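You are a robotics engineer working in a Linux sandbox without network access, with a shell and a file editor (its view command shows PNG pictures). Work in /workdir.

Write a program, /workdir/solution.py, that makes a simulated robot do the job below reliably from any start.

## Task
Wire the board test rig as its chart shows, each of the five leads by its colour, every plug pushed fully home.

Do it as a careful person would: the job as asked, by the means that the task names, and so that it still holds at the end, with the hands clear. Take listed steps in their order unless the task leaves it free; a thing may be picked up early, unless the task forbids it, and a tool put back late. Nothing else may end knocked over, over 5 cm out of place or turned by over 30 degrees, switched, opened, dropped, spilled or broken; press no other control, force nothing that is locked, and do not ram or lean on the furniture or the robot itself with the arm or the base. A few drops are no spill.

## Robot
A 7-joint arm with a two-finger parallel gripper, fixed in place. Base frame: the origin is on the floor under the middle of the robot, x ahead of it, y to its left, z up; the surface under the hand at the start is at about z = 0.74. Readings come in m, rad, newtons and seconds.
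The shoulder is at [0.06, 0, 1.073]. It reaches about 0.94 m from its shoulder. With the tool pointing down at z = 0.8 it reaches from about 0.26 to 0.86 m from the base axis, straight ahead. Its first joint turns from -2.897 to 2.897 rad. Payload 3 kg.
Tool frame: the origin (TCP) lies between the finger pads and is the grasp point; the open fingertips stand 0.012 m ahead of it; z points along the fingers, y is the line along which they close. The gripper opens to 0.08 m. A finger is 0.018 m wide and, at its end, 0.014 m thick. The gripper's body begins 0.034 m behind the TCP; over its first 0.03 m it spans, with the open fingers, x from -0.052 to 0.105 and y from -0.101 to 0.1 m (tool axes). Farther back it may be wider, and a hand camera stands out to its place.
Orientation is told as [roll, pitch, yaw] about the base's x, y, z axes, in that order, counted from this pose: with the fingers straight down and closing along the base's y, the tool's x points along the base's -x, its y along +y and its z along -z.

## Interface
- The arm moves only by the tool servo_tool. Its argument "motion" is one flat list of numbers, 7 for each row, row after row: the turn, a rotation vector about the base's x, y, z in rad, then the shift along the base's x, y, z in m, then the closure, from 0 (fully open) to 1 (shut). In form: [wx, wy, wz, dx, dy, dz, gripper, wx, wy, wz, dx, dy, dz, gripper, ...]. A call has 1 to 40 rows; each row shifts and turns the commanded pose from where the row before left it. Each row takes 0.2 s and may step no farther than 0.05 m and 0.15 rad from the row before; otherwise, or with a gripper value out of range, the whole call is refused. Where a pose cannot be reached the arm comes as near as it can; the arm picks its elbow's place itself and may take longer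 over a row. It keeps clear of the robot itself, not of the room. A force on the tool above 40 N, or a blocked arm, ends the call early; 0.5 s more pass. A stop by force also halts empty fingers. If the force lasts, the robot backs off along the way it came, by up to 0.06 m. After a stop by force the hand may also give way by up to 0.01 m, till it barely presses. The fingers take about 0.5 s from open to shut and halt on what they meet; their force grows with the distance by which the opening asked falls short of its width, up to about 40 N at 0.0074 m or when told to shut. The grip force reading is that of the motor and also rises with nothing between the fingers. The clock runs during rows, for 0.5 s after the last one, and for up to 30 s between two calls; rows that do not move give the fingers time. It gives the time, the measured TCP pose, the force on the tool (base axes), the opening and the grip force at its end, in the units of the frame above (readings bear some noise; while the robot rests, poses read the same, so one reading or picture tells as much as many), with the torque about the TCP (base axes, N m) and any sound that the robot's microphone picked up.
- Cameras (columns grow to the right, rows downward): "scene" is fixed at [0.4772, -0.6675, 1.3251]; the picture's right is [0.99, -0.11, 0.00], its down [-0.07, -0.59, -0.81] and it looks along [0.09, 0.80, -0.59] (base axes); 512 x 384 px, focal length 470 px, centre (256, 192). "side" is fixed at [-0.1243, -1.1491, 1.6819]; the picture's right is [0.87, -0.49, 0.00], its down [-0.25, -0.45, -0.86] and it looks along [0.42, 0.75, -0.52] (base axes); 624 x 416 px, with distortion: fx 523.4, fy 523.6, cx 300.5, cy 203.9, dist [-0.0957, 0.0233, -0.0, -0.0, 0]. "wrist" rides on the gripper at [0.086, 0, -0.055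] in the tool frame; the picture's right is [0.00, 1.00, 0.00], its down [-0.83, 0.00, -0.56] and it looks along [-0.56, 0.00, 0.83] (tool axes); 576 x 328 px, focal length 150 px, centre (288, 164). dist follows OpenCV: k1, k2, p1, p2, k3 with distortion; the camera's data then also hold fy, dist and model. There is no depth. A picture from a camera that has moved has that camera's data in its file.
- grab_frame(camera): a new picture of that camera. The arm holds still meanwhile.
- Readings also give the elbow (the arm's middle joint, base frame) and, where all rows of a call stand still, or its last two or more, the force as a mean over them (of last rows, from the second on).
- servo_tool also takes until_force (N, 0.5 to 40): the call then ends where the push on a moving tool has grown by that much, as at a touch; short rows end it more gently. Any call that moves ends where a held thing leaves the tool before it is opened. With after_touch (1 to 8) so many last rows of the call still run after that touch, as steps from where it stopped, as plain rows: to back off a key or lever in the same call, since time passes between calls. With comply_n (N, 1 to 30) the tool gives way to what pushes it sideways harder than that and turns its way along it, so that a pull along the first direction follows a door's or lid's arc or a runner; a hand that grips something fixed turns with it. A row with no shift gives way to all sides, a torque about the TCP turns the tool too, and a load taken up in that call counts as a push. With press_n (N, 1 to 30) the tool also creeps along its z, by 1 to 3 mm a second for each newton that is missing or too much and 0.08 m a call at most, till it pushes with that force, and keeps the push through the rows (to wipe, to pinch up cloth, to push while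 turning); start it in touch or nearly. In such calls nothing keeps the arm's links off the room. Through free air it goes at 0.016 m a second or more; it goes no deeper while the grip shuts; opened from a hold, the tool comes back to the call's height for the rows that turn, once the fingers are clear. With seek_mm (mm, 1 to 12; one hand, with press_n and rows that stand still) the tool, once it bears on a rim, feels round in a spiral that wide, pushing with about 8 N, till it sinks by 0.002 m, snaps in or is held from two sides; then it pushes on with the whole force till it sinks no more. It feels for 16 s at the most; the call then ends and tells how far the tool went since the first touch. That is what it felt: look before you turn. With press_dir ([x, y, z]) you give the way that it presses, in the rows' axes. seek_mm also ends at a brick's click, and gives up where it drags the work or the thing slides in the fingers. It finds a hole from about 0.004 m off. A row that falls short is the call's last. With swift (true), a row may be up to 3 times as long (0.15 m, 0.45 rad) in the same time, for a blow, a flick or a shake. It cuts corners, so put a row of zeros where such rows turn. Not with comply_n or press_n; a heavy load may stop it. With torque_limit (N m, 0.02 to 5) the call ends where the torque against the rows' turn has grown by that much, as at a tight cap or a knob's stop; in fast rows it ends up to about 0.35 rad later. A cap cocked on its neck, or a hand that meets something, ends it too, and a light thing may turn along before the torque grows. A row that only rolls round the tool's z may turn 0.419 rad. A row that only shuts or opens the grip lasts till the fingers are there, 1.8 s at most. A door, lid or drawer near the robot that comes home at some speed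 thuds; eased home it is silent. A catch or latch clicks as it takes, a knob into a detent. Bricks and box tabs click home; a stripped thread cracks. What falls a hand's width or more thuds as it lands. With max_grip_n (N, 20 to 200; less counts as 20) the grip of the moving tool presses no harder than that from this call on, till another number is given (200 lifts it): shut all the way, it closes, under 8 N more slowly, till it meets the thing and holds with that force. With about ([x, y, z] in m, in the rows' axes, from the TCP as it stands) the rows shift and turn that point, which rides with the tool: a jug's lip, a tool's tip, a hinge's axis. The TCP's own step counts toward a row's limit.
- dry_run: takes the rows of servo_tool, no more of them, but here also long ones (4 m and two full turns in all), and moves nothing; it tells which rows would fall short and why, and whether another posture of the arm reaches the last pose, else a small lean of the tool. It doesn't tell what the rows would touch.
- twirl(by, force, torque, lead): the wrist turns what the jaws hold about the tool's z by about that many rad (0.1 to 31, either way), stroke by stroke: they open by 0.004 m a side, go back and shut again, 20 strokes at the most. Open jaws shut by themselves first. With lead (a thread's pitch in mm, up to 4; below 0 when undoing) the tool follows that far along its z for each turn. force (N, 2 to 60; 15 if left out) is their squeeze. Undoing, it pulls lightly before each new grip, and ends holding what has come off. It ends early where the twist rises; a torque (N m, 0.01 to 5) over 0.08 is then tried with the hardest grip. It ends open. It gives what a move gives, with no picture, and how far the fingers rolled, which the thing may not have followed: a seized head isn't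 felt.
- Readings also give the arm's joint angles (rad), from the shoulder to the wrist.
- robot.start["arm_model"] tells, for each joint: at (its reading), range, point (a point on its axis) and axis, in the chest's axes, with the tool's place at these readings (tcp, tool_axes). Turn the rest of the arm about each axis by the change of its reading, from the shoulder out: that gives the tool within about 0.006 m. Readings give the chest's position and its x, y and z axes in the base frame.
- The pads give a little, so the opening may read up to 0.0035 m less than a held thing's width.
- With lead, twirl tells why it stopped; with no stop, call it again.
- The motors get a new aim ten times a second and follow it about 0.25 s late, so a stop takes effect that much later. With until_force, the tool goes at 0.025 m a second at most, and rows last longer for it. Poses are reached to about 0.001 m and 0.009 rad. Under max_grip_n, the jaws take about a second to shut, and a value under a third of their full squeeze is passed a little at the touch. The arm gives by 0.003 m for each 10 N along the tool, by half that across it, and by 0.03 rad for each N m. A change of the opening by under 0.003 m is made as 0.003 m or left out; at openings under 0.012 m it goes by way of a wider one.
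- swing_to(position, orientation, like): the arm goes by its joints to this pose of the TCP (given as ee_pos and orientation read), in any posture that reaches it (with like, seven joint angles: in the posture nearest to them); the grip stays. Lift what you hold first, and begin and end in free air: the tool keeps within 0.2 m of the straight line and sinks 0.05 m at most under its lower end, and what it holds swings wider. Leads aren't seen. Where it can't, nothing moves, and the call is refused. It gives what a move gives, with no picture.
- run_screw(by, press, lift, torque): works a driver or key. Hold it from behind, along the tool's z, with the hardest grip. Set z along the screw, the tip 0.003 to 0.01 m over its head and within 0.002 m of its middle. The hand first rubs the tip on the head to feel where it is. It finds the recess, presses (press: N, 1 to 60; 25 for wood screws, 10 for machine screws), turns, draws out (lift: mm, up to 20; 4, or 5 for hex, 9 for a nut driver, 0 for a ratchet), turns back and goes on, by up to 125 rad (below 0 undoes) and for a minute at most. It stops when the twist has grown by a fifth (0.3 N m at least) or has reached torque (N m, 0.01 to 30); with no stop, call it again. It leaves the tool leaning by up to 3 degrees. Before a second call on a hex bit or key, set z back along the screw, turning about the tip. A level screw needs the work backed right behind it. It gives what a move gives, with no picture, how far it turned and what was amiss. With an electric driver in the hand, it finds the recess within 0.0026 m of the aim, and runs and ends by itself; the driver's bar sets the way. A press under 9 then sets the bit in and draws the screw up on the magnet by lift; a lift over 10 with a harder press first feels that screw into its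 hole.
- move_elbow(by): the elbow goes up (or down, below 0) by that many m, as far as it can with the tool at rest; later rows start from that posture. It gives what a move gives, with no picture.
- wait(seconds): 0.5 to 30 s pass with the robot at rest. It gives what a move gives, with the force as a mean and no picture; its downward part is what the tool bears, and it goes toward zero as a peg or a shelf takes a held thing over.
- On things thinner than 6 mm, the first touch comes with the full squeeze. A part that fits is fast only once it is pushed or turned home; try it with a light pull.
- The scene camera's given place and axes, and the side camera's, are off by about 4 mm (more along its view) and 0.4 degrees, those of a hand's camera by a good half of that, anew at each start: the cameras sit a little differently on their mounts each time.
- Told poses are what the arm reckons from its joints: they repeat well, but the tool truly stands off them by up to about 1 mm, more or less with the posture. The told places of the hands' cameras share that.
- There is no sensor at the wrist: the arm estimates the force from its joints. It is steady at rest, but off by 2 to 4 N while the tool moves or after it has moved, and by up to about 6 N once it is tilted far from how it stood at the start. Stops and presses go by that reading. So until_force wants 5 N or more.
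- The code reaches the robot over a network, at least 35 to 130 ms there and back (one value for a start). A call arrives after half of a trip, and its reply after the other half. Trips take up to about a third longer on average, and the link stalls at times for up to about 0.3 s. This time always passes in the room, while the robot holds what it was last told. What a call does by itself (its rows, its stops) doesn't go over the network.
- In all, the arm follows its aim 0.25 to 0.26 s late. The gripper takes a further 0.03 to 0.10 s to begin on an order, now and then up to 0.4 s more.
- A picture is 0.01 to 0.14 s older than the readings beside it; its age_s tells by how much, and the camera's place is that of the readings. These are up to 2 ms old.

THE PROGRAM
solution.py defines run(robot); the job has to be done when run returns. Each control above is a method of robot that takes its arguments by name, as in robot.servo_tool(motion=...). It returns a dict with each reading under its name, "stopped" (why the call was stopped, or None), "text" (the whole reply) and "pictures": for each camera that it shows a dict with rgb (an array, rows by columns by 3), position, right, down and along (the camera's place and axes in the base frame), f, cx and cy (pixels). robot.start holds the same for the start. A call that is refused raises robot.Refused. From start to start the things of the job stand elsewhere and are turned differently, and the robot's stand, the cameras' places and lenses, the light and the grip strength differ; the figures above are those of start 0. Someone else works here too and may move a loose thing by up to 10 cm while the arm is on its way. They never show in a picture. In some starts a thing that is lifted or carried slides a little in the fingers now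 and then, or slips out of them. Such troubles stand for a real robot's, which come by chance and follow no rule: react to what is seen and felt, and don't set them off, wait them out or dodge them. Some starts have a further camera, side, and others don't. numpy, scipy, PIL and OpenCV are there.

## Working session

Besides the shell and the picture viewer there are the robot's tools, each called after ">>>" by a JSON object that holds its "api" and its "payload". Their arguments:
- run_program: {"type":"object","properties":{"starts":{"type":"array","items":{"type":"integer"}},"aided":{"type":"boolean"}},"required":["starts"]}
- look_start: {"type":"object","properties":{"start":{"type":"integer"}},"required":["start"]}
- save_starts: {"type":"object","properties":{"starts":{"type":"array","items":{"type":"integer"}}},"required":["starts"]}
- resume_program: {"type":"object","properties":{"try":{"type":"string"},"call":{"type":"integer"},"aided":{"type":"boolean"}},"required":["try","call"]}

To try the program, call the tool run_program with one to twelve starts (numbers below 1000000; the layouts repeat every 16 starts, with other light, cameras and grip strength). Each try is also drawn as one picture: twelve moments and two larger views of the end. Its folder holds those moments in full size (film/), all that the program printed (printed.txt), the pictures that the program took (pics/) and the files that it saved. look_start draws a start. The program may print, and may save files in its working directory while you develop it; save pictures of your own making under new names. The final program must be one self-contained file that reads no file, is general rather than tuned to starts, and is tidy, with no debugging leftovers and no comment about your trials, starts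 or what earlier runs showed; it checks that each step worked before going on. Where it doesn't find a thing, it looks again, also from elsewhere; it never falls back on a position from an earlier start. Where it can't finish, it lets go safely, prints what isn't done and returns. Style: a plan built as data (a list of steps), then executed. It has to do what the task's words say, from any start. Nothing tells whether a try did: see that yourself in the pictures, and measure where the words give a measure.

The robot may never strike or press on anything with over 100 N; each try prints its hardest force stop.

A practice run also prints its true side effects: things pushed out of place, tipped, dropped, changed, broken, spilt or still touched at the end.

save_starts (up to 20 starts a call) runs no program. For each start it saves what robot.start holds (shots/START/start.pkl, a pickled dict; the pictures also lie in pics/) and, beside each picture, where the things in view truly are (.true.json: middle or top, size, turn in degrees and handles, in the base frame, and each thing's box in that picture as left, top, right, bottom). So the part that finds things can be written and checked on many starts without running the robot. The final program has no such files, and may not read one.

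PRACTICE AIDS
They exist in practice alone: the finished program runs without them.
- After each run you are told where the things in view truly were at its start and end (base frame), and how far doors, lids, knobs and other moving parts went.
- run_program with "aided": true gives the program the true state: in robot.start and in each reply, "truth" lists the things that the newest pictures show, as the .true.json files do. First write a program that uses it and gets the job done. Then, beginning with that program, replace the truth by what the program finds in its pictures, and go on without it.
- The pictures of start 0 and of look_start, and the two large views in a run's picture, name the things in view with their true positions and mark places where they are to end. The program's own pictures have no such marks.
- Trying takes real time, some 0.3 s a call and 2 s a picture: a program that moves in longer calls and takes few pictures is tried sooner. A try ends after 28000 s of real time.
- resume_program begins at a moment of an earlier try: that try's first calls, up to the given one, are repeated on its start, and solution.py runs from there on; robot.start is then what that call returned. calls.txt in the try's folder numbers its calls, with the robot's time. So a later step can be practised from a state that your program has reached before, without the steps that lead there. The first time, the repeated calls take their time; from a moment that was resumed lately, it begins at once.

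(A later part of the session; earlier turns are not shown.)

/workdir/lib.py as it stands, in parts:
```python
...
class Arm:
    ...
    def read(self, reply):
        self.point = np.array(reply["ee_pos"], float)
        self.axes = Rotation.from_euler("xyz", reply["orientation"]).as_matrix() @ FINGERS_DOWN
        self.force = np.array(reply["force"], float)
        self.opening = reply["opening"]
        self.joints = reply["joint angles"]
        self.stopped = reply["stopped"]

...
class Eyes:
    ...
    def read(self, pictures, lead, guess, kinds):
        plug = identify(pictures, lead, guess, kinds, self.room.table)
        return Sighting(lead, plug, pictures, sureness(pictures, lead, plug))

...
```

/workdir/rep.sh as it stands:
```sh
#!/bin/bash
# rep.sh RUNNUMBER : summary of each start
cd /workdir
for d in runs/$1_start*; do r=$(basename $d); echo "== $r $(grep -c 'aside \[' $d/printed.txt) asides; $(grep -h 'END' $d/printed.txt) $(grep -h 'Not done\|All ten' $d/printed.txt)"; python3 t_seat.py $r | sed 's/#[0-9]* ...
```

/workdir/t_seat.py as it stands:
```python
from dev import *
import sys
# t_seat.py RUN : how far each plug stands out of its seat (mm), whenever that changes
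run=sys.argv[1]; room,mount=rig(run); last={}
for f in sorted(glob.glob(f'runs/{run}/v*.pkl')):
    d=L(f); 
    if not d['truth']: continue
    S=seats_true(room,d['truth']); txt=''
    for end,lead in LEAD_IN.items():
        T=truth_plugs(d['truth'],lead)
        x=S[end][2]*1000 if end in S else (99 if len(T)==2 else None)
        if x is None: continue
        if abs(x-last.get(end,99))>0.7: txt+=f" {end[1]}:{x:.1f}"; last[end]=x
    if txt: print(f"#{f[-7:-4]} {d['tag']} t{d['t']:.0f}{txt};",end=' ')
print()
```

```bash
cd /workdir && ./rep.sh 035; grep -v "try \|touch\|look " runs/035_start108/printed.txt | cut -c1-150 | sed 's/true-est.*yaw/ yaw/' | head -130
```

```text
== 035_start108 14 asides; END 2469.0  All ten plugs are home.
t339 -:0.0; t407 -:2.0; t531 +:0.0; t619 A:-0.6; t786 BAT+:-0.3; t870 COM:-0.6; t1123 USB:0.2; t1204 OUT:0.9; t1340 IN:-0.1; t1479 5V:-0.1; t1650 -:1.0; t1725 -:3.0; t1804 -:99.0; t2083 -:0.0; t2409 BAT-:-0.3; 
    [stop] 385.9 stopped in row 4: the force on the tool changed by as much a [5.8, 0.0, -5.2] [0.6381, 0.3772, 0.786]
Trouble in step ('draw_out', 'black', 0.07, (-130, -50, 0)): the lead snagged
    [stop] 387.9 stopped in row 4: the force on the tool changed by as much a [8.8, -0.5, -7.8] [0.6369, 0.3772, 0.7877]
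    [short] [0.4    1.8    8.6099] [-0.3 -0.7  0.5] [0.175, 0.948, 0.48, 1.564, -0.579, 0.768, 0.871] clock: 392.2
    [short] [-3.4157 -0.3014 -6.1843] [-0.1 -0.3  0.5] [0.152, 0.841, 0.504, 1.707, -0.564, 0.74, 0.904] clock: 394.5
    [stop] 1542.7 stopped in row 14: the force on the tool changed by as much  [-1.0, -0.5, 3.9] [0.6686, 0.3808, 0.7832]
Trouble in step ('inspect', 'supply'): stopped in row 14: the force on the tool changed by as much as was asked; the commanded pose now lies on the row's line, 
    [stop] 1626.8 stopped in row 1: the held thing left the tool; the commande [0.4, -0.8, 1.2] [0.676, 0.3775, 0.7869]
Trouble in step ('inspect', 'supply'): the plug is not in its socket
    [stop] 1705.6 stopped in row 4: the force on the tool changed by as much a [4.6, -0.2, -3.7] [0.6329, 0.3744, 0.7873]
Trouble in step ('connect', 'black', 0): the lead snagged
    [stop] 1707.6 stopped in row 4: the force on the tool changed by as much a [10.3, 0.7, -7.0] [0.6307, 0.3768, 0.7889]
    [short] [-0.3     1.2     8.4651] [-0.3 -0.4  1. ] [0.689, 0.852, -0.117, 1.621, 0.143, 0.667, 0.452] clock: 1711.9
    [short] [-3.6297  0.3129 -5.1985] [-0.2  0.6  0.3] [0.703, 0.775, -0.127, 1.656, 0.129, 0.717, 0.466] clock: 1714.2
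    [stop] 1770.6 stopped in row 4: the force on the tool changed by as much a [5.2, 1.2, -4.0] [0.6198, 0.3749, 0.7878]
Trouble in step ('connect', 'black', 0): the lead snagged
== 035_start116 2 asides; END 1384.6  All ten plugs are home.
t192 -:-0.3; t317 +:-0.3; t408 A:-1.1; t612 BAT+:-0.9; t706 COM:-1.1; t818 USB:0.5; t903 OUT:0.5; t1048 IN:-0.5; t1130 5V:0.8; t1288 -:0.4; t1320 BAT-:-0.9; 
    look yellow n2 0.61 out 3.0
    look yellow n3 0.66 out 3.5
    look yellow n2 0.67 out 2.0
== 035_start120 4 asides; END 1626.7  All ten plugs are home.
t356 -:-0.1; t480 +:-0.2; t649 A:-0.4; t853 BAT+:-0.4; t952 COM:-0.4; t1144 OUT:0.1; t1247 USB:0.2; t1324 IN:-0.0; t1405 5V:0.0; t1566 BAT-:-0.4; 
Trouble in step ('connect', 'black', 0): the fingers did not get down beside the plug
    [stop] 1187.4 stopped in row 9: the force on the tool passed its limit at  [2.6, -0.4, 1.4] [0.5466, -0.2008, 0.7527]
== 035_start122 3 asides; END 1558.2  All ten plugs are home.
t259 -:0.1; t376 +:0.0; t462 A:-0.7; t585 BAT+:-0.4; t973 COM:-0.7; t1081 USB:-0.6; t1158 OUT:0.4; t1241 5V:0.3; t1318 IN:0.0; t1493 BAT-:-0.4; 
Trouble in step ('connect', 'yellow', 1, 0): the plug is not in its socket
Trouble in step ('connect', 'yellow', 1, 0): the fingers closed on nothing
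    look yellow n2 0.79 out 2.5
    look yellow n2 0.73 out 2.5
== 035_start124 9 asides; END 2063.5  All ten plugs are home.
t331 -:0.3; t407 -:99.0; t526 +:0.1; t612 A:-0.2; t875 BAT+:-0.0; t966 COM:-0.2; t1234 USB:0.5; t1312 OUT:0.1; t1452 IN:0.1; t1528 5V:0.1; t1723 -:0.3; t2004 BAT-:-0.0; 
    [stop] 377.4 stopped in row 4: the force on the tool changed by as much a [7.3, 0.7, -3.2] [0.6114, 0.3722, 0.7888]
Trouble in step ('draw_out', 'black', 0.07, (-130, -50, 0)): the lead snagged
Trouble in step ('inspect', 'supply'): the plug is not in its socket
    look black n2 -7.56 out 12.0
    look black n3 -4.73 out -3.0
survey 0.0
RIG [0.666  0.1899 0.7401] -0.0
connect black 0 86.9
    find 0.92 banana [-73, -50, 5] y-125 d0 r0 #25  yaw 0 dip 0
    find 0.92 banana [-107, -26, 5] y-125 d0 r0 #25  yaw -0 dip 0
    shift grasp banana 0.0 skew 0.0 cov 0.0 1 0 [14.    0.    7.65]
    hover 0.85 banana [-73, -50, 5] y-125 d0 r0 #26  yaw 0 dip 0
    grip 0.0112 27.1
    aside [-180.  -90.    6.] 0
    find 0.93 banana [-119, -54, 5] y-107 d0 r0 #33  yaw 1 dip 0
    find 0.92 banana [-181, -88, 5] y-131 d0 r0 #36  yaw 1 dip 0
    hover 0.94 banana [-181, -88, 5] y-131 d0 r0 #37  yaw 1 dip 0
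    grip 0.0112 26.8
    aside [-180. -150.    6.] 0
    find 0.93 banana [-180, -149, 6] y-130 d11 r-4 #44  yaw 0 dip 9
    find 0.75 banana [-137, -89, 5] y-100 d0 r0 #47  yaw 3 dip 0
    hover 0.67 banana [-137, -89, 5] y-100 d0 r0 #48  yaw 3 dip 0
    grip 0.0113 27.4
    in hand 0.0113 - sw 0 banana [-30, 189, 26] y0 d0 r0 #49  yaw -1 dip 0
    push 14.3:1 12.3:3 10.2:6 7.2:5 6.1:11 5.0:15 1.3:11 1.2:18 1.2:20 1.2:24 | side [ 0.4 -0.7] [-8.  2.]
    push 1.2:7 1.1:14 1.0:24 1.0:25 1.0:27 | side [0.7 0.2] [-9.  4.]
draw_out black 0.07 (-130, -50, 0) 330.4
    find 0.83 banana [18, 132, 15] y-95 d11 r-3 #56  yaw -5 dip 27
    shift grasp cable 0.118 skew 0.0 cov 0.0 87 180 [-8.   0.   7.1]
    grip 0.0029 27.4
    aside [-180.  210.    2.] 0
    [stop] 385.9 stopped in row 4: the force on the tool changed by as much a [5.8, 0.0, -5.2] [0.6381, 0.3772, 0.786]
Trouble in step ('draw_out', 'black', 0.07, (-130, -50, 0)): the lead snagged
    aside [-180.  270.    2.] -30
    [stop] 387.9 stopped in row 4: the force on the tool changed by as much a [8.8, -0.5, -7.8] [0.6369, 0.3772, 0.7877]
    [short] [0.4    1.8    8.6099] [-0.3 -0.7  0.5] [0.175, 0.948, 0.48, 1.564, -0.579, 0.768, 0.871] clock: 392.2
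ee_pos: [0.6373, 0.379, 0.7645]
orientation: [-0.004, -0.008, 0.037]
force: [-0.3, -0.7, 0.5]
mean force: [-0.27, -0.96, 0.78]
moment: [0
    [short] [-3.4157 -0.3014 -6.1843] [-0.1 -0.3  0.5] [0.152, 0.841, 0.504, 1.707, -0.564, 0.74, 0.904] clock: 394.5
ee_pos: [0.6056, 0.3787, 0.7866]
orientation: [0.0, -0.002, 0.037]
force: [-0.1, -0.3, 0.5]
moment: [-0.05, 0.0, -0.09]
opening: 0.0158
g
draw_out black 0.07 (-130, -50, 0) 402.5
    find 0.70 banana [2, 146, 15] y-91 d27 r44 #63  yaw -16 dip 30
connect red 0 1 433.3
    find 0.94 banana [-280, -34, 5] y-91 d0 r0 #70  yaw 0 dip 0
    find 0.95 banana [-238, -34, 5] y-91 d0 r0 #70  yaw 0 dip 0
    hover 0.93 banana [-238, -34, 5] y-91 d0 r0 #71  yaw 0 dip 0
    grip 0.0115 27.1
    in hand 0.0113 + sw 0 banana [-29, 111, 26] y-0 d-0 r0 #72  yaw -1 dip -1
    push 14.6:1 13.4:5 10.4:5 7.1:3 6.2:7 5.1:13 0.8:10 0.8:19 0.7:22 | side [ 0. -1.] [-4.  0.]
    push 0.7:7 0.6:14 0.5:21 0.4:27 | side [0.3 0. ] [-8.  6.]
    find 0.95 banana [-236, -15, 5] y-128 d0 r0 #79  yaw 0 dip 0
    hover 0.95 banana [-236, -15, 5] y-128 d0 r0 #80  yaw 0 dip 0
    grip 0.0113 26.8
    in hand 0.0113 A sw 0 banana [17, 29, 81] y180 d90 r0 #81  yaw 0 dip 90
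    push 14.1:1 12.8:3 10.4:5 6.6:4 6.3:9 5.0:13 0.3:10 0.3:15 0.2:21 0.2:21 | side [ 0.3 -0.4] [3. 1.]
    push 0.2:6 0.1:12 0.1:17 -0.0:23 -0.1:25 -0.1:27 | side [ 0.1 -0. ] [3. 6.]
set_aside black (-220, 90, 0) 614.2
    find 0.55 banana [2, 145, 15] y-88 d26 r-27 #96  yaw -19 dip 30
connect yellow 1 0 681.9
    find 0.94 banana [-282, -120, 5] y79 d0 r0 #103  yaw 1 dip 0
    find 0.95 banana [-240, -127, 5] y80 d0 r0 #103  yaw 0 dip 0
    hover 0.95 banana [-240, -127, 5] y80 d0 r0 #104  yaw 0 dip 0
    grip 0.0113 27.1
    in hand 0.0113 BAT+ sw -0 banana [24, -112, 71] y180 d90 r0 #105  yaw 0 dip 89
    push 14.2:-1 13.0:5 10.6:5 7.0:1 5.9:7 4.7:12 0.3:9 0.3:17 0.3:21 | side [ 0.1 -0.4] [-0. -2.]
    push 0.2:7 0.2:14 0.1:21 0.1:25 0.1:28 | side [-0.1  0.4] [-2.  2.]
    find 0.95 banana [-90, -165, 10] y166 d14 r8 #112  yaw 20 dip 11
    hover 0.94 banana [-90, -165, 10] y166 d14 r8 #113  yaw 20 dip 11
    grip 0.0148 26.8
    in hand 0.0146 COM sw 45 banana [16, 0, 80] y-135 d90 r0 #114  yaw 64 dip 87
    push 13.7:0 12.1:2 9.4:5 6.2:4 5.2:8 4.1:13 -0.4:8 -0.7:16 -0.8:20 -0.8:22 | side [ 0. -0.] [0. 4.]
    push -0.1:6 -0.1:13 -0.2:19 -0.4:26 -0.5:26 -0.5:28 | side [0.2 0.1] [0. 6.]
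draw_out white 0.11 (-190, -340, 0) 864.9
    find 0.93 wide [-78, -201, 4] y84 d0 r0 #121  yaw 0 dip 0
    find 0.88 small [-36, -205, 3] y83 d0 r0 #121  yaw 1 dip 0
    shift grasp wide 0.0 skew 0.0 cov 0.0 0 180 [-14.     0.     9.05]
    hover 0.92 wide [-78, -201, 4] y84 d0 r0 #122  yaw 0 dip 0
    grip 0.0151 26.6
    aside [-120. -240.    4.] 0
    find 0.91 small [-38, -205, 3] y73 d0 r0 #129  yaw 1 dip 0
    find 0.91 wide [-123, -220, 4] y92 d0 r0 #132  yaw 0 dip 0
    shift grasp small 0.0 skew 0.0 cov 0.0 2 160 [-9.0841  0.     15.9748]
    hover 0.85 small [-38, -205, 3] y73 d0 r0 #133  yaw 1 dip 0
    grip 0.0122 26.9
    aside [-120. -300.    4.] 0
    find 0.92 small [-118, -299, 3] y73 d0 r0 #140  yaw 0 dip 0
    find 0.93 wide [-138, -281, 4] y64 d0 r0 #140  yaw 0 dip 0
connect blue 0 1 1034.2
    find 0.96 wide [-55, -388, 4] y96 d0 r0 #147  yaw -0 dip 0
    find 0.94 small [-13, -384, 3] y96 d0 r0 #147  yaw 0 dip 0
    hover 0.90 small [-13, -384, 3] y96 d0 r0 #148  yaw 0 dip 0
    grip 0.0122 26.8
    in hand 0.0122 USB sw -0 small [-25, -202, 13] y-0 d0 r0 #149  yaw 0 dip -1
    push 7.6:2 6.2:8 4.4:13 0.7:9 0.7:17 0.6:24 | side [-0.1 -0.8] [1. 8.]
    push 0.6:7 0.4:18 0.2:26 -0.1:26 -0.1:26 -0.6:27 | side [-0.2 -1. ] [-1.  8.]
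    find 0.96 wide [-96, -180, 4] y82 d0 r0 #156  yaw -0 dip 0
    hover 0.94 wide [-96, -180, 4] y82 d0 r0 #157  yaw -0 dip 0
    grip 0.0153 26.7
    in hand 0.0153 OUT sw -0 wide [-18, -302, 14] y0 d-1 r0 #158  yaw 1 dip -1
    push 10.3:-1 8.3:2 7.3:8 5.4:13 1.3:7 0.9:15 0.8:22 | side [-0.4 -1.1] [3. 6.]
    push 0.7:7 0.5:16 0.2:21 -0.3:26 -1.3:27 | side [-0.1 -1.6] [1. 7.]
connect white 0 1 1199.8
    find 0.92 wide [-139, -281, 4] y64 d0 r0 #165  yaw 0 dip 0
    find 0.86 small [-116, -295, 3] y69 d0 r0 #165  yaw 1 dip 0
    shift grasp cable 0.054 skew 0.0 cov 0.035 62 180 [-8.   0.   7.1]
    grip 0.0029 26.6
    aside [-150. -420.    2.] 0
    find 0.91 small [-123, -381, 3] y52 d0 r0 #172  yaw 0 dip 0
    find 0.94 wide [-161, -330, 4] y56 d0 r0 #172  yaw 1 dip 0
    hover 0.88 small [-123, -381, 3] y52 d0 r0 #173  yaw 0 dip 0
    grip 0.0122 26.7
    in hand 0.0122 IN sw -0 small [-16, -348, 13] y0 d-0 r0 #174  yaw 0 dip 0
    push 8.2:0 5.4:2 4.6:8 2.7:14 -0.6:11 -0.8:20 -0.8:23 | side [-0.3 -1. ] [2. 4.]
    push 0.0:10 -0.2:20 -0.6:26 -0.8:26 | side [-0.3 -0.7] [3. 8.]
    find 0.91 wide [-149, -275, 4] y86 d0 r0 #181  yaw 1 dip 0
    shift grasp wide 0.0 skew 0.0 cov 0.0 43 160 [-1.7376  0.     12.7688]
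    hover 0.83 wide [-149, -275, 4] y86 d0 r0 #182  yaw 1 dip 0
    grip 0.0149 27.3
    aside [-180. -270.    4.] 0
    find 0.92 wide [-180, -267, 4] y98 d0 r0 #189  yaw -0 dip 0
    hover 0.88 wide [-180, -267, 4] y98 d0 r0 #190  yaw -0 dip 0
    grip 0.0153 27.4
    in hand 0.0153 5V sw -0 wide [-21, -425, 14] y-0 d0 r0 #191  yaw 1 dip -1
    push 9.8:-0 7.7:2 6.5:7 4.8:12 0.8:7 -0.2:14 -0.3:22 | side [-0.3 -0.6] [0. 7.]
    push 0.0:7 -0.1:16 -0.5:25 -0.5:25 -0.9:27 | side [-0.4 -0.5] [4. 7.]
inspect hub 1475.0
inspect tester 1483.7
```

```bash
cd /workdir && cat show.py | head -20; python3 show.py 035_start108 1 3 24 32 43 46 48 49 54 55 62
```

```text
import sys,glob
from tools import *
# show.py RUN list | show.py RUN scale cols n1 n2 ...
run=sys.argv[1]
if sys.argv[2]=='list':
    last=None
    for f in sorted(glob.glob(f'runs/{run}/v*.pkl')):
        d=L(f)
        if d['tag']!=last: print(f[-7:-4],d['tag'],round(d['t']),end=' | ')
        last=d['tag']
else:
    sc=float(sys.argv[2]); ims=[]
    for k in sys.argv[4:]:
        im=bgr(f'runs/{run}/v{int(k):03d}.pkl')
        if sc>1: 
            w=int(288/sc);h=int(150/sc); im=im[max(0,150-h):150+h,288-w:288+w]; im=up(im,sc)
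        else: im=im[:290].copy()
        cv2.putText(im,k,(3,18),0,0.6,(0,255,0),2); ims.append(im)
    mont(ims,int(sys.argv[3]),'v/m.png')
```

View /workdir/v/m.png

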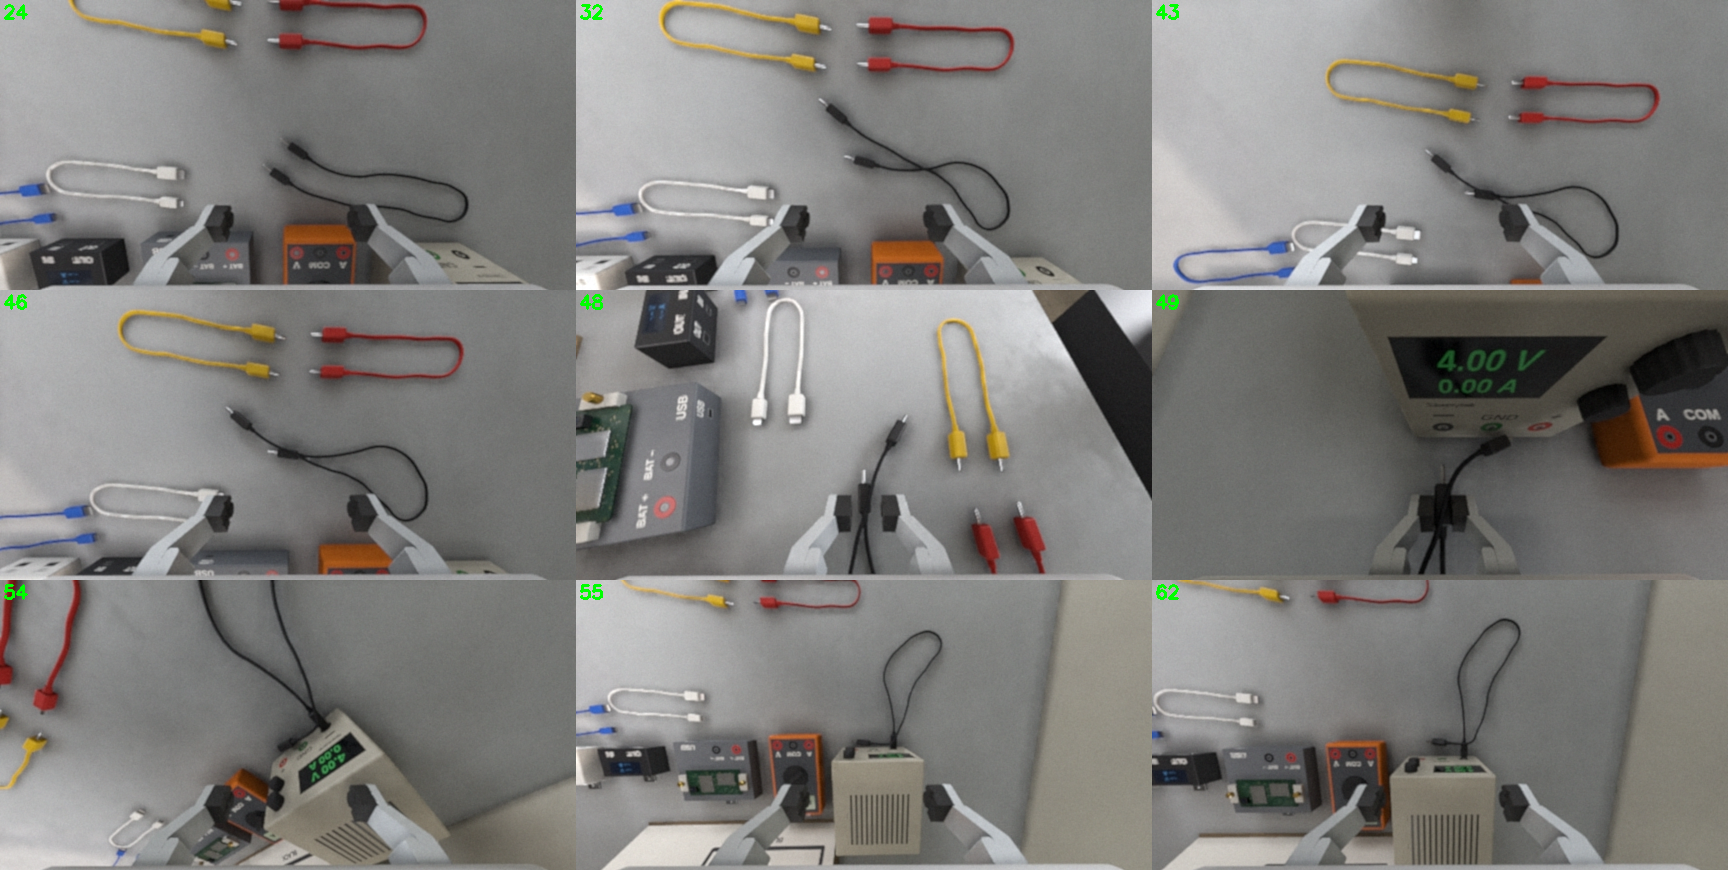

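```bash
cd /workdir && sed -n 3,40p runs/035_start108/printed.txt | cut -c1-130; echo; grep -v "touch\|look " runs/035_start124/printed.txt | cut -c1-150 | sed 's/true-est.*yaw/ yaw/' | sed -n 3,45p; echo; grep -v "try \|touch" runs/035_start108/printed.txt | cut -c1-150 | sed 's/true-est.*yaw/ yaw/' | sed -n '/^inspect supply/,$p' | grep -v "^inspect\|^ee_\|^ori\|^force\|^mean\|^moment\|^opening\|^g$" | head -90
```

```text
connect black 0 86.9
    find 0.92 banana [-73, -50, 5] y-125 d0 r0 #25 true-est [0.7, 0.0, 0.6] yaw 0 dip 0
    find 0.92 banana [-107, -26, 5] y-125 d0 r0 #25 true-est [0.9, 0.2, 0.6] yaw -0 dip 0
      try False 0 0
      try False 0 0
      try False 0 0
      try False 0 0
    shift grasp banana 0.0 skew 0.0 cov 0.0 1 0 [14.    0.    7.65]
    hover 0.85 banana [-73, -50, 5] y-125 d0 r0 #26 true-est [0.7, 0.0, 0.6] yaw 0 dip 0
    touch 0.5
    grip 0.0112 27.1
    aside [-180.  -90.    6.] 0
    find 0.93 banana [-119, -54, 5] y-107 d0 r0 #33 true-est [0.3, -0.0, 0.6] yaw 1 dip 0
    find 0.92 banana [-181, -88, 5] y-131 d0 r0 #36 true-est [0.5, -0.1, 0.6] yaw 1 dip 0
      try False 0 0
      try False 0 0
      try True 0 0
    hover 0.94 banana [-181, -88, 5] y-131 d0 r0 #37 true-est [0.5, -0.1, 0.6] yaw 1 dip 0
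    touch 4.5
    grip 0.0112 26.8
    aside [-180. -150.    6.] 0
    find 0.93 banana [-180, -149, 6] y-130 d11 r-4 #44 true-est [0.6, 0.0, 2.3] yaw 0 dip 9
    find 0.75 banana [-137, -89, 5] y-100 d0 r0 #47 true-est [0.7, 0.3, 0.6] yaw 3 dip 0
      try True 0 0
    hover 0.67 banana [-137, -89, 5] y-100 d0 r0 #48 true-est [0.7, 0.3, 0.6] yaw 3 dip 0
    touch 0.2
    grip 0.0113 27.4
    in hand 0.0113 - sw 0 banana [-30, 189, 26] y0 d0 r0 #49 true-est [0.6, 0.6, 0.9] yaw -1 dip 0
    push 14.3:1 12.3:3 10.2:6 7.2:5 6.1:11 5.0:15 1.3:11 1.2:18 1.2:20 1.2:24 | side [ 0.4 -0.7] [-8.  2.]
    push 1.2:7 1.1:14 1.0:24 1.0:25 1.0:27 | side [0.7 0.2] [-9.  4.]
draw_out black 0.07 (-130, -50, 0) 330.4
    find 0.83 banana [18, 132, 15] y-95 d11 r-3 #56 true-est [1.6, -0.4, -2.2] yaw -5 dip 27
    shift grasp cable 0.118 skew 0.0 cov 0.0 87 180 [-8.   0.   7.1]
    grip 0.0029 27.4
    aside [-180.  210.    2.] 0
    [stop] 385.9 stopped in row 4: the force on the tool changed by as much a [5.8, 0.0, -5.2] [0.6381, 0.3772, 0.786]
Trouble in step ('draw_out', 'black', 0.07, (-130, -50, 0)): the lead snagged
    aside [-180.  270.    2.] -30

connect black 0 87.0
    find 0.89 banana [-108, -26, 6] y-125 d0 r0 #25  yaw 0 dip 0
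    find 0.89 banana [-73, -50, 6] y-125 d0 r0 #25  yaw 0 dip 0
      try False 0 0
      try False 0 0
      try False 0 0
      try False 0 0
    shift grasp banana 0.0 skew 0.0 cov 0.0 1 0 [14.    0.    7.65]
    hover 0.83 banana [-73, -50, 6] y-125 d0 r0 #26  yaw 0 dip 0
    grip 0.0113 33.4
    aside [-180.  -90.    6.] 0
    find 0.90 banana [-119, -53, 6] y-107 d0 r0 #33  yaw 0 dip 0
    find 0.88 banana [-180, -89, 6] y-131 d0 r0 #36  yaw 1 dip 0
      try False 0 0
      try False 0 0
      try True 0 0
    hover 0.88 banana [-180, -89, 6] y-131 d0 r0 #37  yaw 1 dip 0
    grip 0.011 32.8
    aside [-180. -150.    6.] 0
    find 0.87 banana [-180, -149, 8] y-131 d11 r-6 #44  yaw 1 dip 10
    find 0.69 banana [-138, -89, 6] y-99 d0 r0 #47  yaw 1 dip 0
      try True 0 0
    hover 0.55 banana [-138, -89, 6] y-99 d0 r0 #48  yaw 1 dip 0
    grip 0.0113 33.5
    in hand 0.0113 - sw -0 banana [-30, 189, 26] y-0 d0 r0 #49  yaw 0 dip 0
    push 13.6:0 11.6:2 9.8:6 6.6:4 5.5:10 4.2:13 0.3:12 0.2:17 0.2:22 | side [ 0.6 -0.6] [-6.  3.]
    push 0.2:7 0.1:14 0.0:21 0.0:25 -0.1:28 | side [ 1.3 -0. ] [-10.   6.]
draw_out black 0.07 (-130, -50, 0) 322.0
    find 0.80 banana [16, 131, 12] y-98 d9 r12 #56  yaw -3 dip 26
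    shift grasp cable 0.153 skew 0.0 cov 0.0 101 180 [-8.   0.   7.1]
    grip 0.0026 32.9
    aside [-210.  180.    2.] 0
    [stop] 377.4 stopped in row 4: the force on the tool changed by as much a [7.3, 0.7, -3.2] [0.6114, 0.3722, 0.7888]
Trouble in step ('draw_out', 'black', 0.07, (-130, -50, 0)): the lead snagged
    aside [-210.  240.    2.] -30
draw_out black 0.07 (-130, -50, 0) 402.5
    find 0.80 banana [-120, 184, 6] y-80 d0 r0 #63  yaw -1 dip 0
connect red 0 1 432.7
    find 0.96 banana [-280, -34, 6] y-91 d0 r0 #70  yaw 0 dip 0
    find 0.95 banana [-238, -35, 6] y-91 d0 r0 #70  yaw -0 dip 0
      try True 0 0
    hover 0.95 banana [-238, -35, 6] y-91 d0 r0 #71  yaw -0 dip 0
    grip 0.0113 32.6

    look black n2 0.86 out 1.0
    look red n2 0.95 out 0.0
    [stop] 1542.7 stopped in row 14: the force on the tool changed by as much  [-1.0, -0.5, 3.9] [0.6686, 0.3808, 0.7832]
Trouble in step ('inspect', 'supply'): stopped in row 14: the force on the tool changed by as much as was asked; the commanded pose now lies on the ro
    look red n2 0.95 out -0.5
    look black n2 0.81 out -0.5
    push -0.1:7 -0.3:12 -0.4:19 -0.5:26 | side [0.1 0.1] [-5.  6.]
    push 0.1:6 -0.5:12 -1.6:16 -3.6:19 -6.4:20 | side [0.2 0.6] [-7.  4.]
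    push -0.1:7 -0.3:11 -1.0:17 -3.7:20 -6.0:21 | side [0.5 0. ] [-7.  4.]
    push -0.2:6 -0.4:12 -0.5:19 -3.9:19 -6.4:19 | side [ 0.4 -1. ] [-6.  1.]
    [stop] 1626.8 stopped in row 1: the held thing left the tool; the commande [0.4, -0.8, 1.2] [0.676, 0.3775, 0.7869]
    push -3.1:-1 | side [-0.4  0.9] [-1.  3.]
Trouble in step ('inspect', 'supply'): the plug is not in its socket
    look red n2 0.96 out 0.0
survey 1654.7
connect black 0 1654.7
    find 0.80 banana [16, 188, 27] y1 d-3 r-3 #214  yaw -1 dip -1
    shift grasp cable 0.063 skew 0.0 cov 0.0 65 180 [-8.   0.   7.1]
    grip 0.0031 26.6
    aside [-150.  150.    2.] 0
    [stop] 1705.6 stopped in row 4: the force on the tool changed by as much a [4.6, -0.2, -3.7] [0.6329, 0.3744, 0.7873]
Trouble in step ('connect', 'black', 0): the lead snagged
    aside [-120.  240.    2.] -30
    [stop] 1707.6 stopped in row 4: the force on the tool changed by as much a [10.3, 0.7, -7.0] [0.6307, 0.3768, 0.7889]
    [short] [-0.3     1.2     8.4651] [-0.3 -0.4  1. ] [0.689, 0.852, -0.117, 1.621, 0.143, 0.667, 0.452] clock: 1711.9
    [short] [-3.6297  0.3129 -5.1985] [-0.2  0.6  0.3] [0.703, 0.775, -0.127, 1.656, 0.129, 0.717, 0.466] clock: 1714.2
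connect black 0 1720.8
    find 0.68 banana [14, 188, 26] y0 d-2 r-5 #221  yaw -0 dip -1
    find 0.76 banana [11, 155, 13] y-91 d15 r-2 #221  yaw 4 dip 32
    shift grasp cable 0.298 skew 0.0 cov 0.0 159 180 [-8.   0.   7.1]
    grip 0.0031 27.0
    aside [-300.  150.    2.] 0
    [stop] 1770.6 stopped in row 4: the force on the tool changed by as much a [5.2, 1.2, -4.0] [0.6198, 0.3749, 0.7878]
Trouble in step ('connect', 'black', 0): the lead snagged
    aside [-300.   90.    2.] 0
connect black 0 1799.2
    find 0.91 banana [-240, 52, 7] y-19 d7 r15 #228  yaw -3 dip 4
    find 0.91 banana [-12, 158, 9] y-60 d16 r6 #231  yaw 1 dip 19
    shift grasp cable 0.078 skew 0.0 cov 0.0 73 180 [-8.   0.   7.1]
    grip 0.0031 26.6
    aside [-210.  150.    2.] 0
    find 0.91 banana [-184, 106, 5] y30 d0 r0 #238  yaw 179 dip 0
    find 0.92 banana [-236, 50, 7] y-35 d5 r44 #241  yaw -3 dip 1
    hover 0.92 banana [-184, 106, 5] y30 d0 r0 #242  yaw 179 dip 0
    grip 0.0112 27.1
    aside [-150.   90.    6.] -30
    find 0.89 banana [-152, 92, 5] y14 d0 r0 #249  yaw 180 dip 0
    find 0.90 banana [-235, 54, 7] y-33 d8 r19 #252  yaw -3 dip 3
    hover 0.89 banana [-152, 92, 5] y14 d0 r0 #253  yaw 180 dip 0
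    grip 0.0151 26.8
    in hand 0.0151 - sw 0 banana [-29, 188, 26] y-0 d0 r0 #254  yaw -180 dip 0
    push 14.6:0 13.4:6 11.5:6 8.7:7 7.8:11 6.4:16 6.2:21 6.1:23 | side [-0.6 -1.2] [-4.  6.]
    push 5.6:5 5.1:10 4.1:15 3.6:21 2.9:26 2.8:27 | side [ 0.7 -0.5] [-5. 11.]
    push 2.7:7 2.2:13 -2.0:11 -2.0:16 -2.0:25 -2.1:27 | side [ 1.  -0.3] [-4. 12.]
    push -0.1:8 -0.2:14 -0.3:21 -0.3:27 | side [ 0.7 -0.6] [-4. 10.]
draw_out black 0.07 (-130, -50, 0) 2073.6
    find 0.91 banana [-233, 55, 7] y-42 d7 r-0 #261  yaw -1 dip 5
connect red 0 1 2110.2
set_aside black (-220, 90, 0) 2110.2
    find 0.91 banana [-234, 55, 7] y-42 d7 r-2 #268  yaw -1 dip 5
connect yellow 1 0 2151.4
draw_out white 0.11 (-190, -340, 0) 2151.4
connect blue 0 1 2151.4
connect white 0 1 2151.4
    look white n2 0.90 out 0.5
    look blue n2 0.95 out 1.0
    look white n2 0.89 out 0.5
    look blue n2 0.92 out 1.0
    look yellow n2 0.91 out -1.0
    look red n2 0.90 out 0.5
    look yellow n2 0.91 out 1.0
    push 0.0:6 -0.1:11 -0.2:17 -0.3:23 -0.4:26 -0.4:26 | side [-0.   0.1] [3. 6.]
    push -0.0:6 -0.3:11 -0.4:17 -0.6:23 -0.8:25 -0.8:27 | side [-0.2 -0.2] [2. 4.]
    look red n2 0.95 out 0.0
    look black n2 0.88 out -0.5
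    push 0.0:5 -0.1:14 -0.2:21 -0.3:25 -0.3:26 | side [-0.1  0.5] [-7.  5.]
connect_last black 2275.4
    find 0.90 banana [-234, 55, 7] y-42 d6 r-2 #287  yaw -1 dip 5
    hover 0.84 banana [-234, 55, 7] y-42 d6 r-2 #288  yaw -1 dip 5
    grip 0.0113 27.5
    in hand 0.0113 BAT- sw -0 banana [24, -151, 72] y-180 d90 r0 #289  yaw 1 dip 86
    push 14.3:1 14.3:6 14.3:10 | side [0.2 0.5] [0. 1.]
    push 13.9:2 12.2:3 10.0:5 6.9:5 6.9:5! 6.9:10 6.7:16 6.7:16 6.4:18 5.9:23 | side [ 0.  -0.7] [2. 8.]
    push 6.0:4 5.0:9 4.1:11 -0.3:9 -0.3:14 -0.5:20 -0.5:23 -0.5:23 -0.5:23! -0.6:26 | side [-0.2 -0.8] [2. 7.]
    push 0.1:5 -0.0:11 -0.1:16 -0.2:20 -0.3:26 -0.3:26 -0.4:28 | side [-0.1 -0.2] [3. 9.]
    look white n2 0.89 out 1.5
    look blue n2 0.94 out 1.0
    look white n2 0.89 out 1.0
    look blue n2 0.91 out 1.0
    look yellow n2 0.94 out -0.5
```

```bash
cd /workdir && python3 - <<'E'
import glob,re,numpy as np
v=[]
for f in sorted(glob.glob('runs/0[23]*/printed.txt')):
    r=f.split('/')[1]
    if r<'023': continue
    L=open(f).read().split('\n')
    for i,l in enumerate(L):
        if l.startswith('    touch'):
            x=float(l.split()[1]); v.append(x)
            if x>1.5:
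                h=next(k for k in range(i,0,-1) if 'hover' in L[k] or 'shift grasp' in L[k])
                print(r,x,L[h][4:70],'|',L[h-1][4:50],'|',L[i+1][:40].strip())
print(len(v),np.percentile(v,[0,5,50,90,95]))
E
cat t_fence.py | head -40
```

```text
023_start23 12.2 hover 0.74 banana [-93, -64, 7] y-108 d-4 r-32 #68 true-est [0.8,  | shift grasp banana 0.0 cov 0.0 32 0 [22.    0. | Trouble in step ('set_aside', 'black', (
023_start24 4.8 hover 0.93 small [-11, -359, 4] y73 d0 r0 #50 true-est [0.4, -0.3, |   try True 0 0 | Trouble in step ('connect', 'blue', 0, 1
023_start24 4.9 hover 0.94 small [-11, -359, 4] y73 d0 r0 #58 true-est [0.5, -0.5, |   try True 0 1 | Trouble in step ('connect', 'blue', 0, 1
023_start24 5.2 hover 0.84 wide [-123, -361, 4] y75 d0 r0 #84 true-est [-0.7, -0.0 | shift grasp wide 0.0 cov 0.0 29 160 [-0.7979   | grip 0.0147 29.0
024_start48 4.5 hover 0.88 banana [-151, -1, 5] y-78 d0 r0 #37 true-est [0.7, 0.4, |   try True 0 0 | grip 0.0112 42.8
024_start51 2.4 hover 0.85 small [-138, -306, 4] y86 d0 r0 #136 true-est [0.8, 0.2 | shift grasp small 0.0 cov 0.0 27 20 [15.662  0 | grip 0.0119 27.4
024_start56 4.8 hover 0.91 small [-11, -359, 4] y73 d0 r0 #126 true-est [0.7, -0.6 |   try True 0 0 | grip 0.0118 32.9
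024_start60 4.8 hover 0.90 banana [-180, -90, 5] y-131 d0 r0 #37 true-est [1.3, 0. |   try True 0 0 | grip 0.011 30.9
024_start63 4.3 hover 0.95 banana [-146, -124, 6] y134 d0 r0 #84 true-est [-0.6, 0 |   try True 0 0 | grip 0.0112 27.5
025_start64 4.0 hover 0.92 banana [-177, 65, 5] y-102 d0 r0 #59 true-est [0.7, 0.3 | shift grasp banana 0.0 skew 0.0 cov 0.0 50 0 [ | grip 0.0112 37.4
025_start73 7.1 shift grasp cable 0.143 skew 0.8 cov 0.0 225 180 [-8.   0.   7.1] | find 0.87 banana [-31, -3, 5] y-82 d0 r0 #92 t | Trouble in step ('set_aside', 'black', (
025_start73 6.1 shift grasp cable 0.143 skew 0.8 cov 0.112 299 180 [-8.   0.   7.1 | find 0.88 banana [-43, -4, 5] y-83 d0 r0 #99 t | Trouble in step ('set_aside', 'black', (
025_start73 7.8 shift grasp cable 0.148 skew 0.8 cov 0.116 313 180 [-8.   0.   7.1 | find 0.89 banana [-43, -4, 5] y-83 d0 r0 #106  | Trouble in step ('set_aside', 'black', (
025_start73 5.2 shift grasp cable 0.133 skew 0.8 cov 0.114 333 0 [8.  0.  7.1] | find 0.89 banana [-43, -4, 5] y-83 d0 r0 #113  | Trouble in step ('set_aside', 'black', (
025_start73 4.2 hover 0.59 banana [-128, 8, 5] y18 d0 r0 #290 true-est [-0.1, 1.9, |   try True 0 0 | grip 0.0112 31.0
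025_start73 4.7 shift grasp cable 0.063 skew 0.0 cov 0.0 75 0 [8.  0.  7.1] |   try True 172 0 | grip 0.0019 31.3
025_start79 3.7 hover 0.93 banana [-145, -127, 5] y135 d0 r0 #87 true-est [0.8, -0 |   try True 0 0 | grip 0.0109 41.9
025_start79 4.9 hover 0.61 wide [-73, -329, 4] y40 d0 r0 #161 true-est [0.4, -0.6, | shift grasp wide 0.0 skew 0.0 cov 0.0 92 160 [ | Trouble in step ('connect', 'blue', 0, 1
025_start79 3.9 hover 0.90 wide [-184, -276, 4] y101 d0 r0 #229 true-est [-0.7, 0. | shift grasp wide 0.0 skew 0.0 cov 0.0 49 180 [ | grip 0.0148 42.1
027_start66 3.8 hover 0.73 banana [-89, -125, 5] y-91 d0 r0 #26 true-est [-0.2, -1 | shift grasp banana 0.0 skew 0.0 cov 0.0 52 20  | grip 0.0112 32.0
027_start66 3.1 hover 0.79 banana [-131, -123, 5] y-91 d0 r0 #34 true-est [0.6, -1 |   try True 2 0 | grip 0.0112 32.7
027_start66 3.5 hover 0.70 banana [-124, -44, 5] y-110 d0 r0 #76 true-est [0.6, -0 | shift grasp banana 0.0 skew 0.0 cov 0.0 53 20  | grip 0.0112 32.0
027_start70 3.6 hover 0.86 banana [-115, 60, 6] y-99 d0 r0 #82 true-est [1.4, -0.4 | shift grasp banana 0.0 skew 0.0 cov 0.0 43 20  | grip 0.0112 29.9
027_start75 3.7 hover 0.74 wide [-149, -280, 4] y87 d0 r0 #182 true-est [0.2, -0.5 | shift grasp wide 0.0 skew 0.0 cov 0.0 46 160 [ | grip 0.0148 39.1
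027_start89 8.5 hover 0.78 wide [-242, -363, 4] y66 d0 r0 #158 true-est [-0.6, -0. | shift grasp wide 0.0 skew 0.0 cov 0.0 68 160 [ | Trouble in step ('connect', 'white', 0,
028_start77 3.1 hover 0.83 wide [-148, -276, 4] y87 d0 r0 #141 true-est [-0.4, 0.5 | shift grasp wide 0.0 skew 0.0 cov 0.0 29 160 [ | grip 0.0147 36.1
028_start78 4.0 shift grasp cable 0.093 skew 0.0 cov 0.072 177 0 [8.  0.  7.1] |   try False 122 0 | grip 0.0023 32.8
028_start91 4.1 shift grasp cable 0.253 skew 0.0 cov 0.0 143 180 [-8.   0.   7.1] | find 0.85 banana [-25, -49, 5] y-78 d0 r0 #25  | grip 0.0 26.6
028_start91 4.7 hover 0.87 banana [-106, 93, 5] y-31 d0 r0 #40 true-est [0.5, -0.1 |   try True 0 0 | grip 0.0111 35.0
035_start108 4.5 hover 0.94 banana [-181, -88, 5] y-131 d0 r0 #37 true-est [0.5, -0 |   try True 0 0 | grip 0.0112 26.8
035_start108 3.8 hover 0.83 wide [-149, -275, 4] y86 d0 r0 #182 true-est [-0.3, 0.0 | shift grasp wide 0.0 skew 0.0 cov 0.0 43 160 [ | grip 0.0149 27.3
035_start108 5.2 hover 0.92 banana [-184, 106, 5] y30 d0 r0 #242 true-est [-0.6, 0. |   try True 0 0 | grip 0.0112 27.1
035_start120 3.5 hover 0.94 small [-11, -359, 4] y73 d0 r0 #129 true-est [0.8, -0.3 |   try True 0 0 | grip 0.012 24.9
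035_start124 5.0 hover 0.88 banana [-180, -89, 6] y-131 d0 r0 #37 true-est [-0.4, 0 |   try True 0 0 | grip 0.011 32.8
461 [-0.6 -0.2  0.3  0.7  3.9]
from dev import *
import sys
def test(run,name,idx):
    room,mount=rig(run); ks=[g for n,g in groups(run,'find') if n==name][idx]
    vs=[view(run,k,mount) for k in ks]; lead=CHART[name]
    for v in vs: room.seated.update({e:s[1] for e,s in seats_true(room,v.d['truth']).items()})
    pics=[Picture(v,room) for v in vs[4:7]]; eyes=Eyes(None,room)
    t=min(truth_plugs(vs[5].d['truth'],lead),key=lambda t:np.linalg.norm(vs[5].project(t.middle)-vs[5].middle))
    seen=Sighting(lead,t,pics,0.9)
    P=[seen]+[p for p in eyes.cable_behind(seen) if not p.skew]
    print(run,name,idx,len(room.seated),' '.join(f"{((p.part.middle-room.row.foot)@room.row.axes*1000).round().astype(int)[:2].tolist()}{'F' if eyes.is_fenced_in(p) else ''}".replace(' ','') for p in P))
test('025_start73','black',3); test('024_start63','white',0); test('025_start79','white',0); test('024_start56','black',1); test('024_start49','black',2)
```

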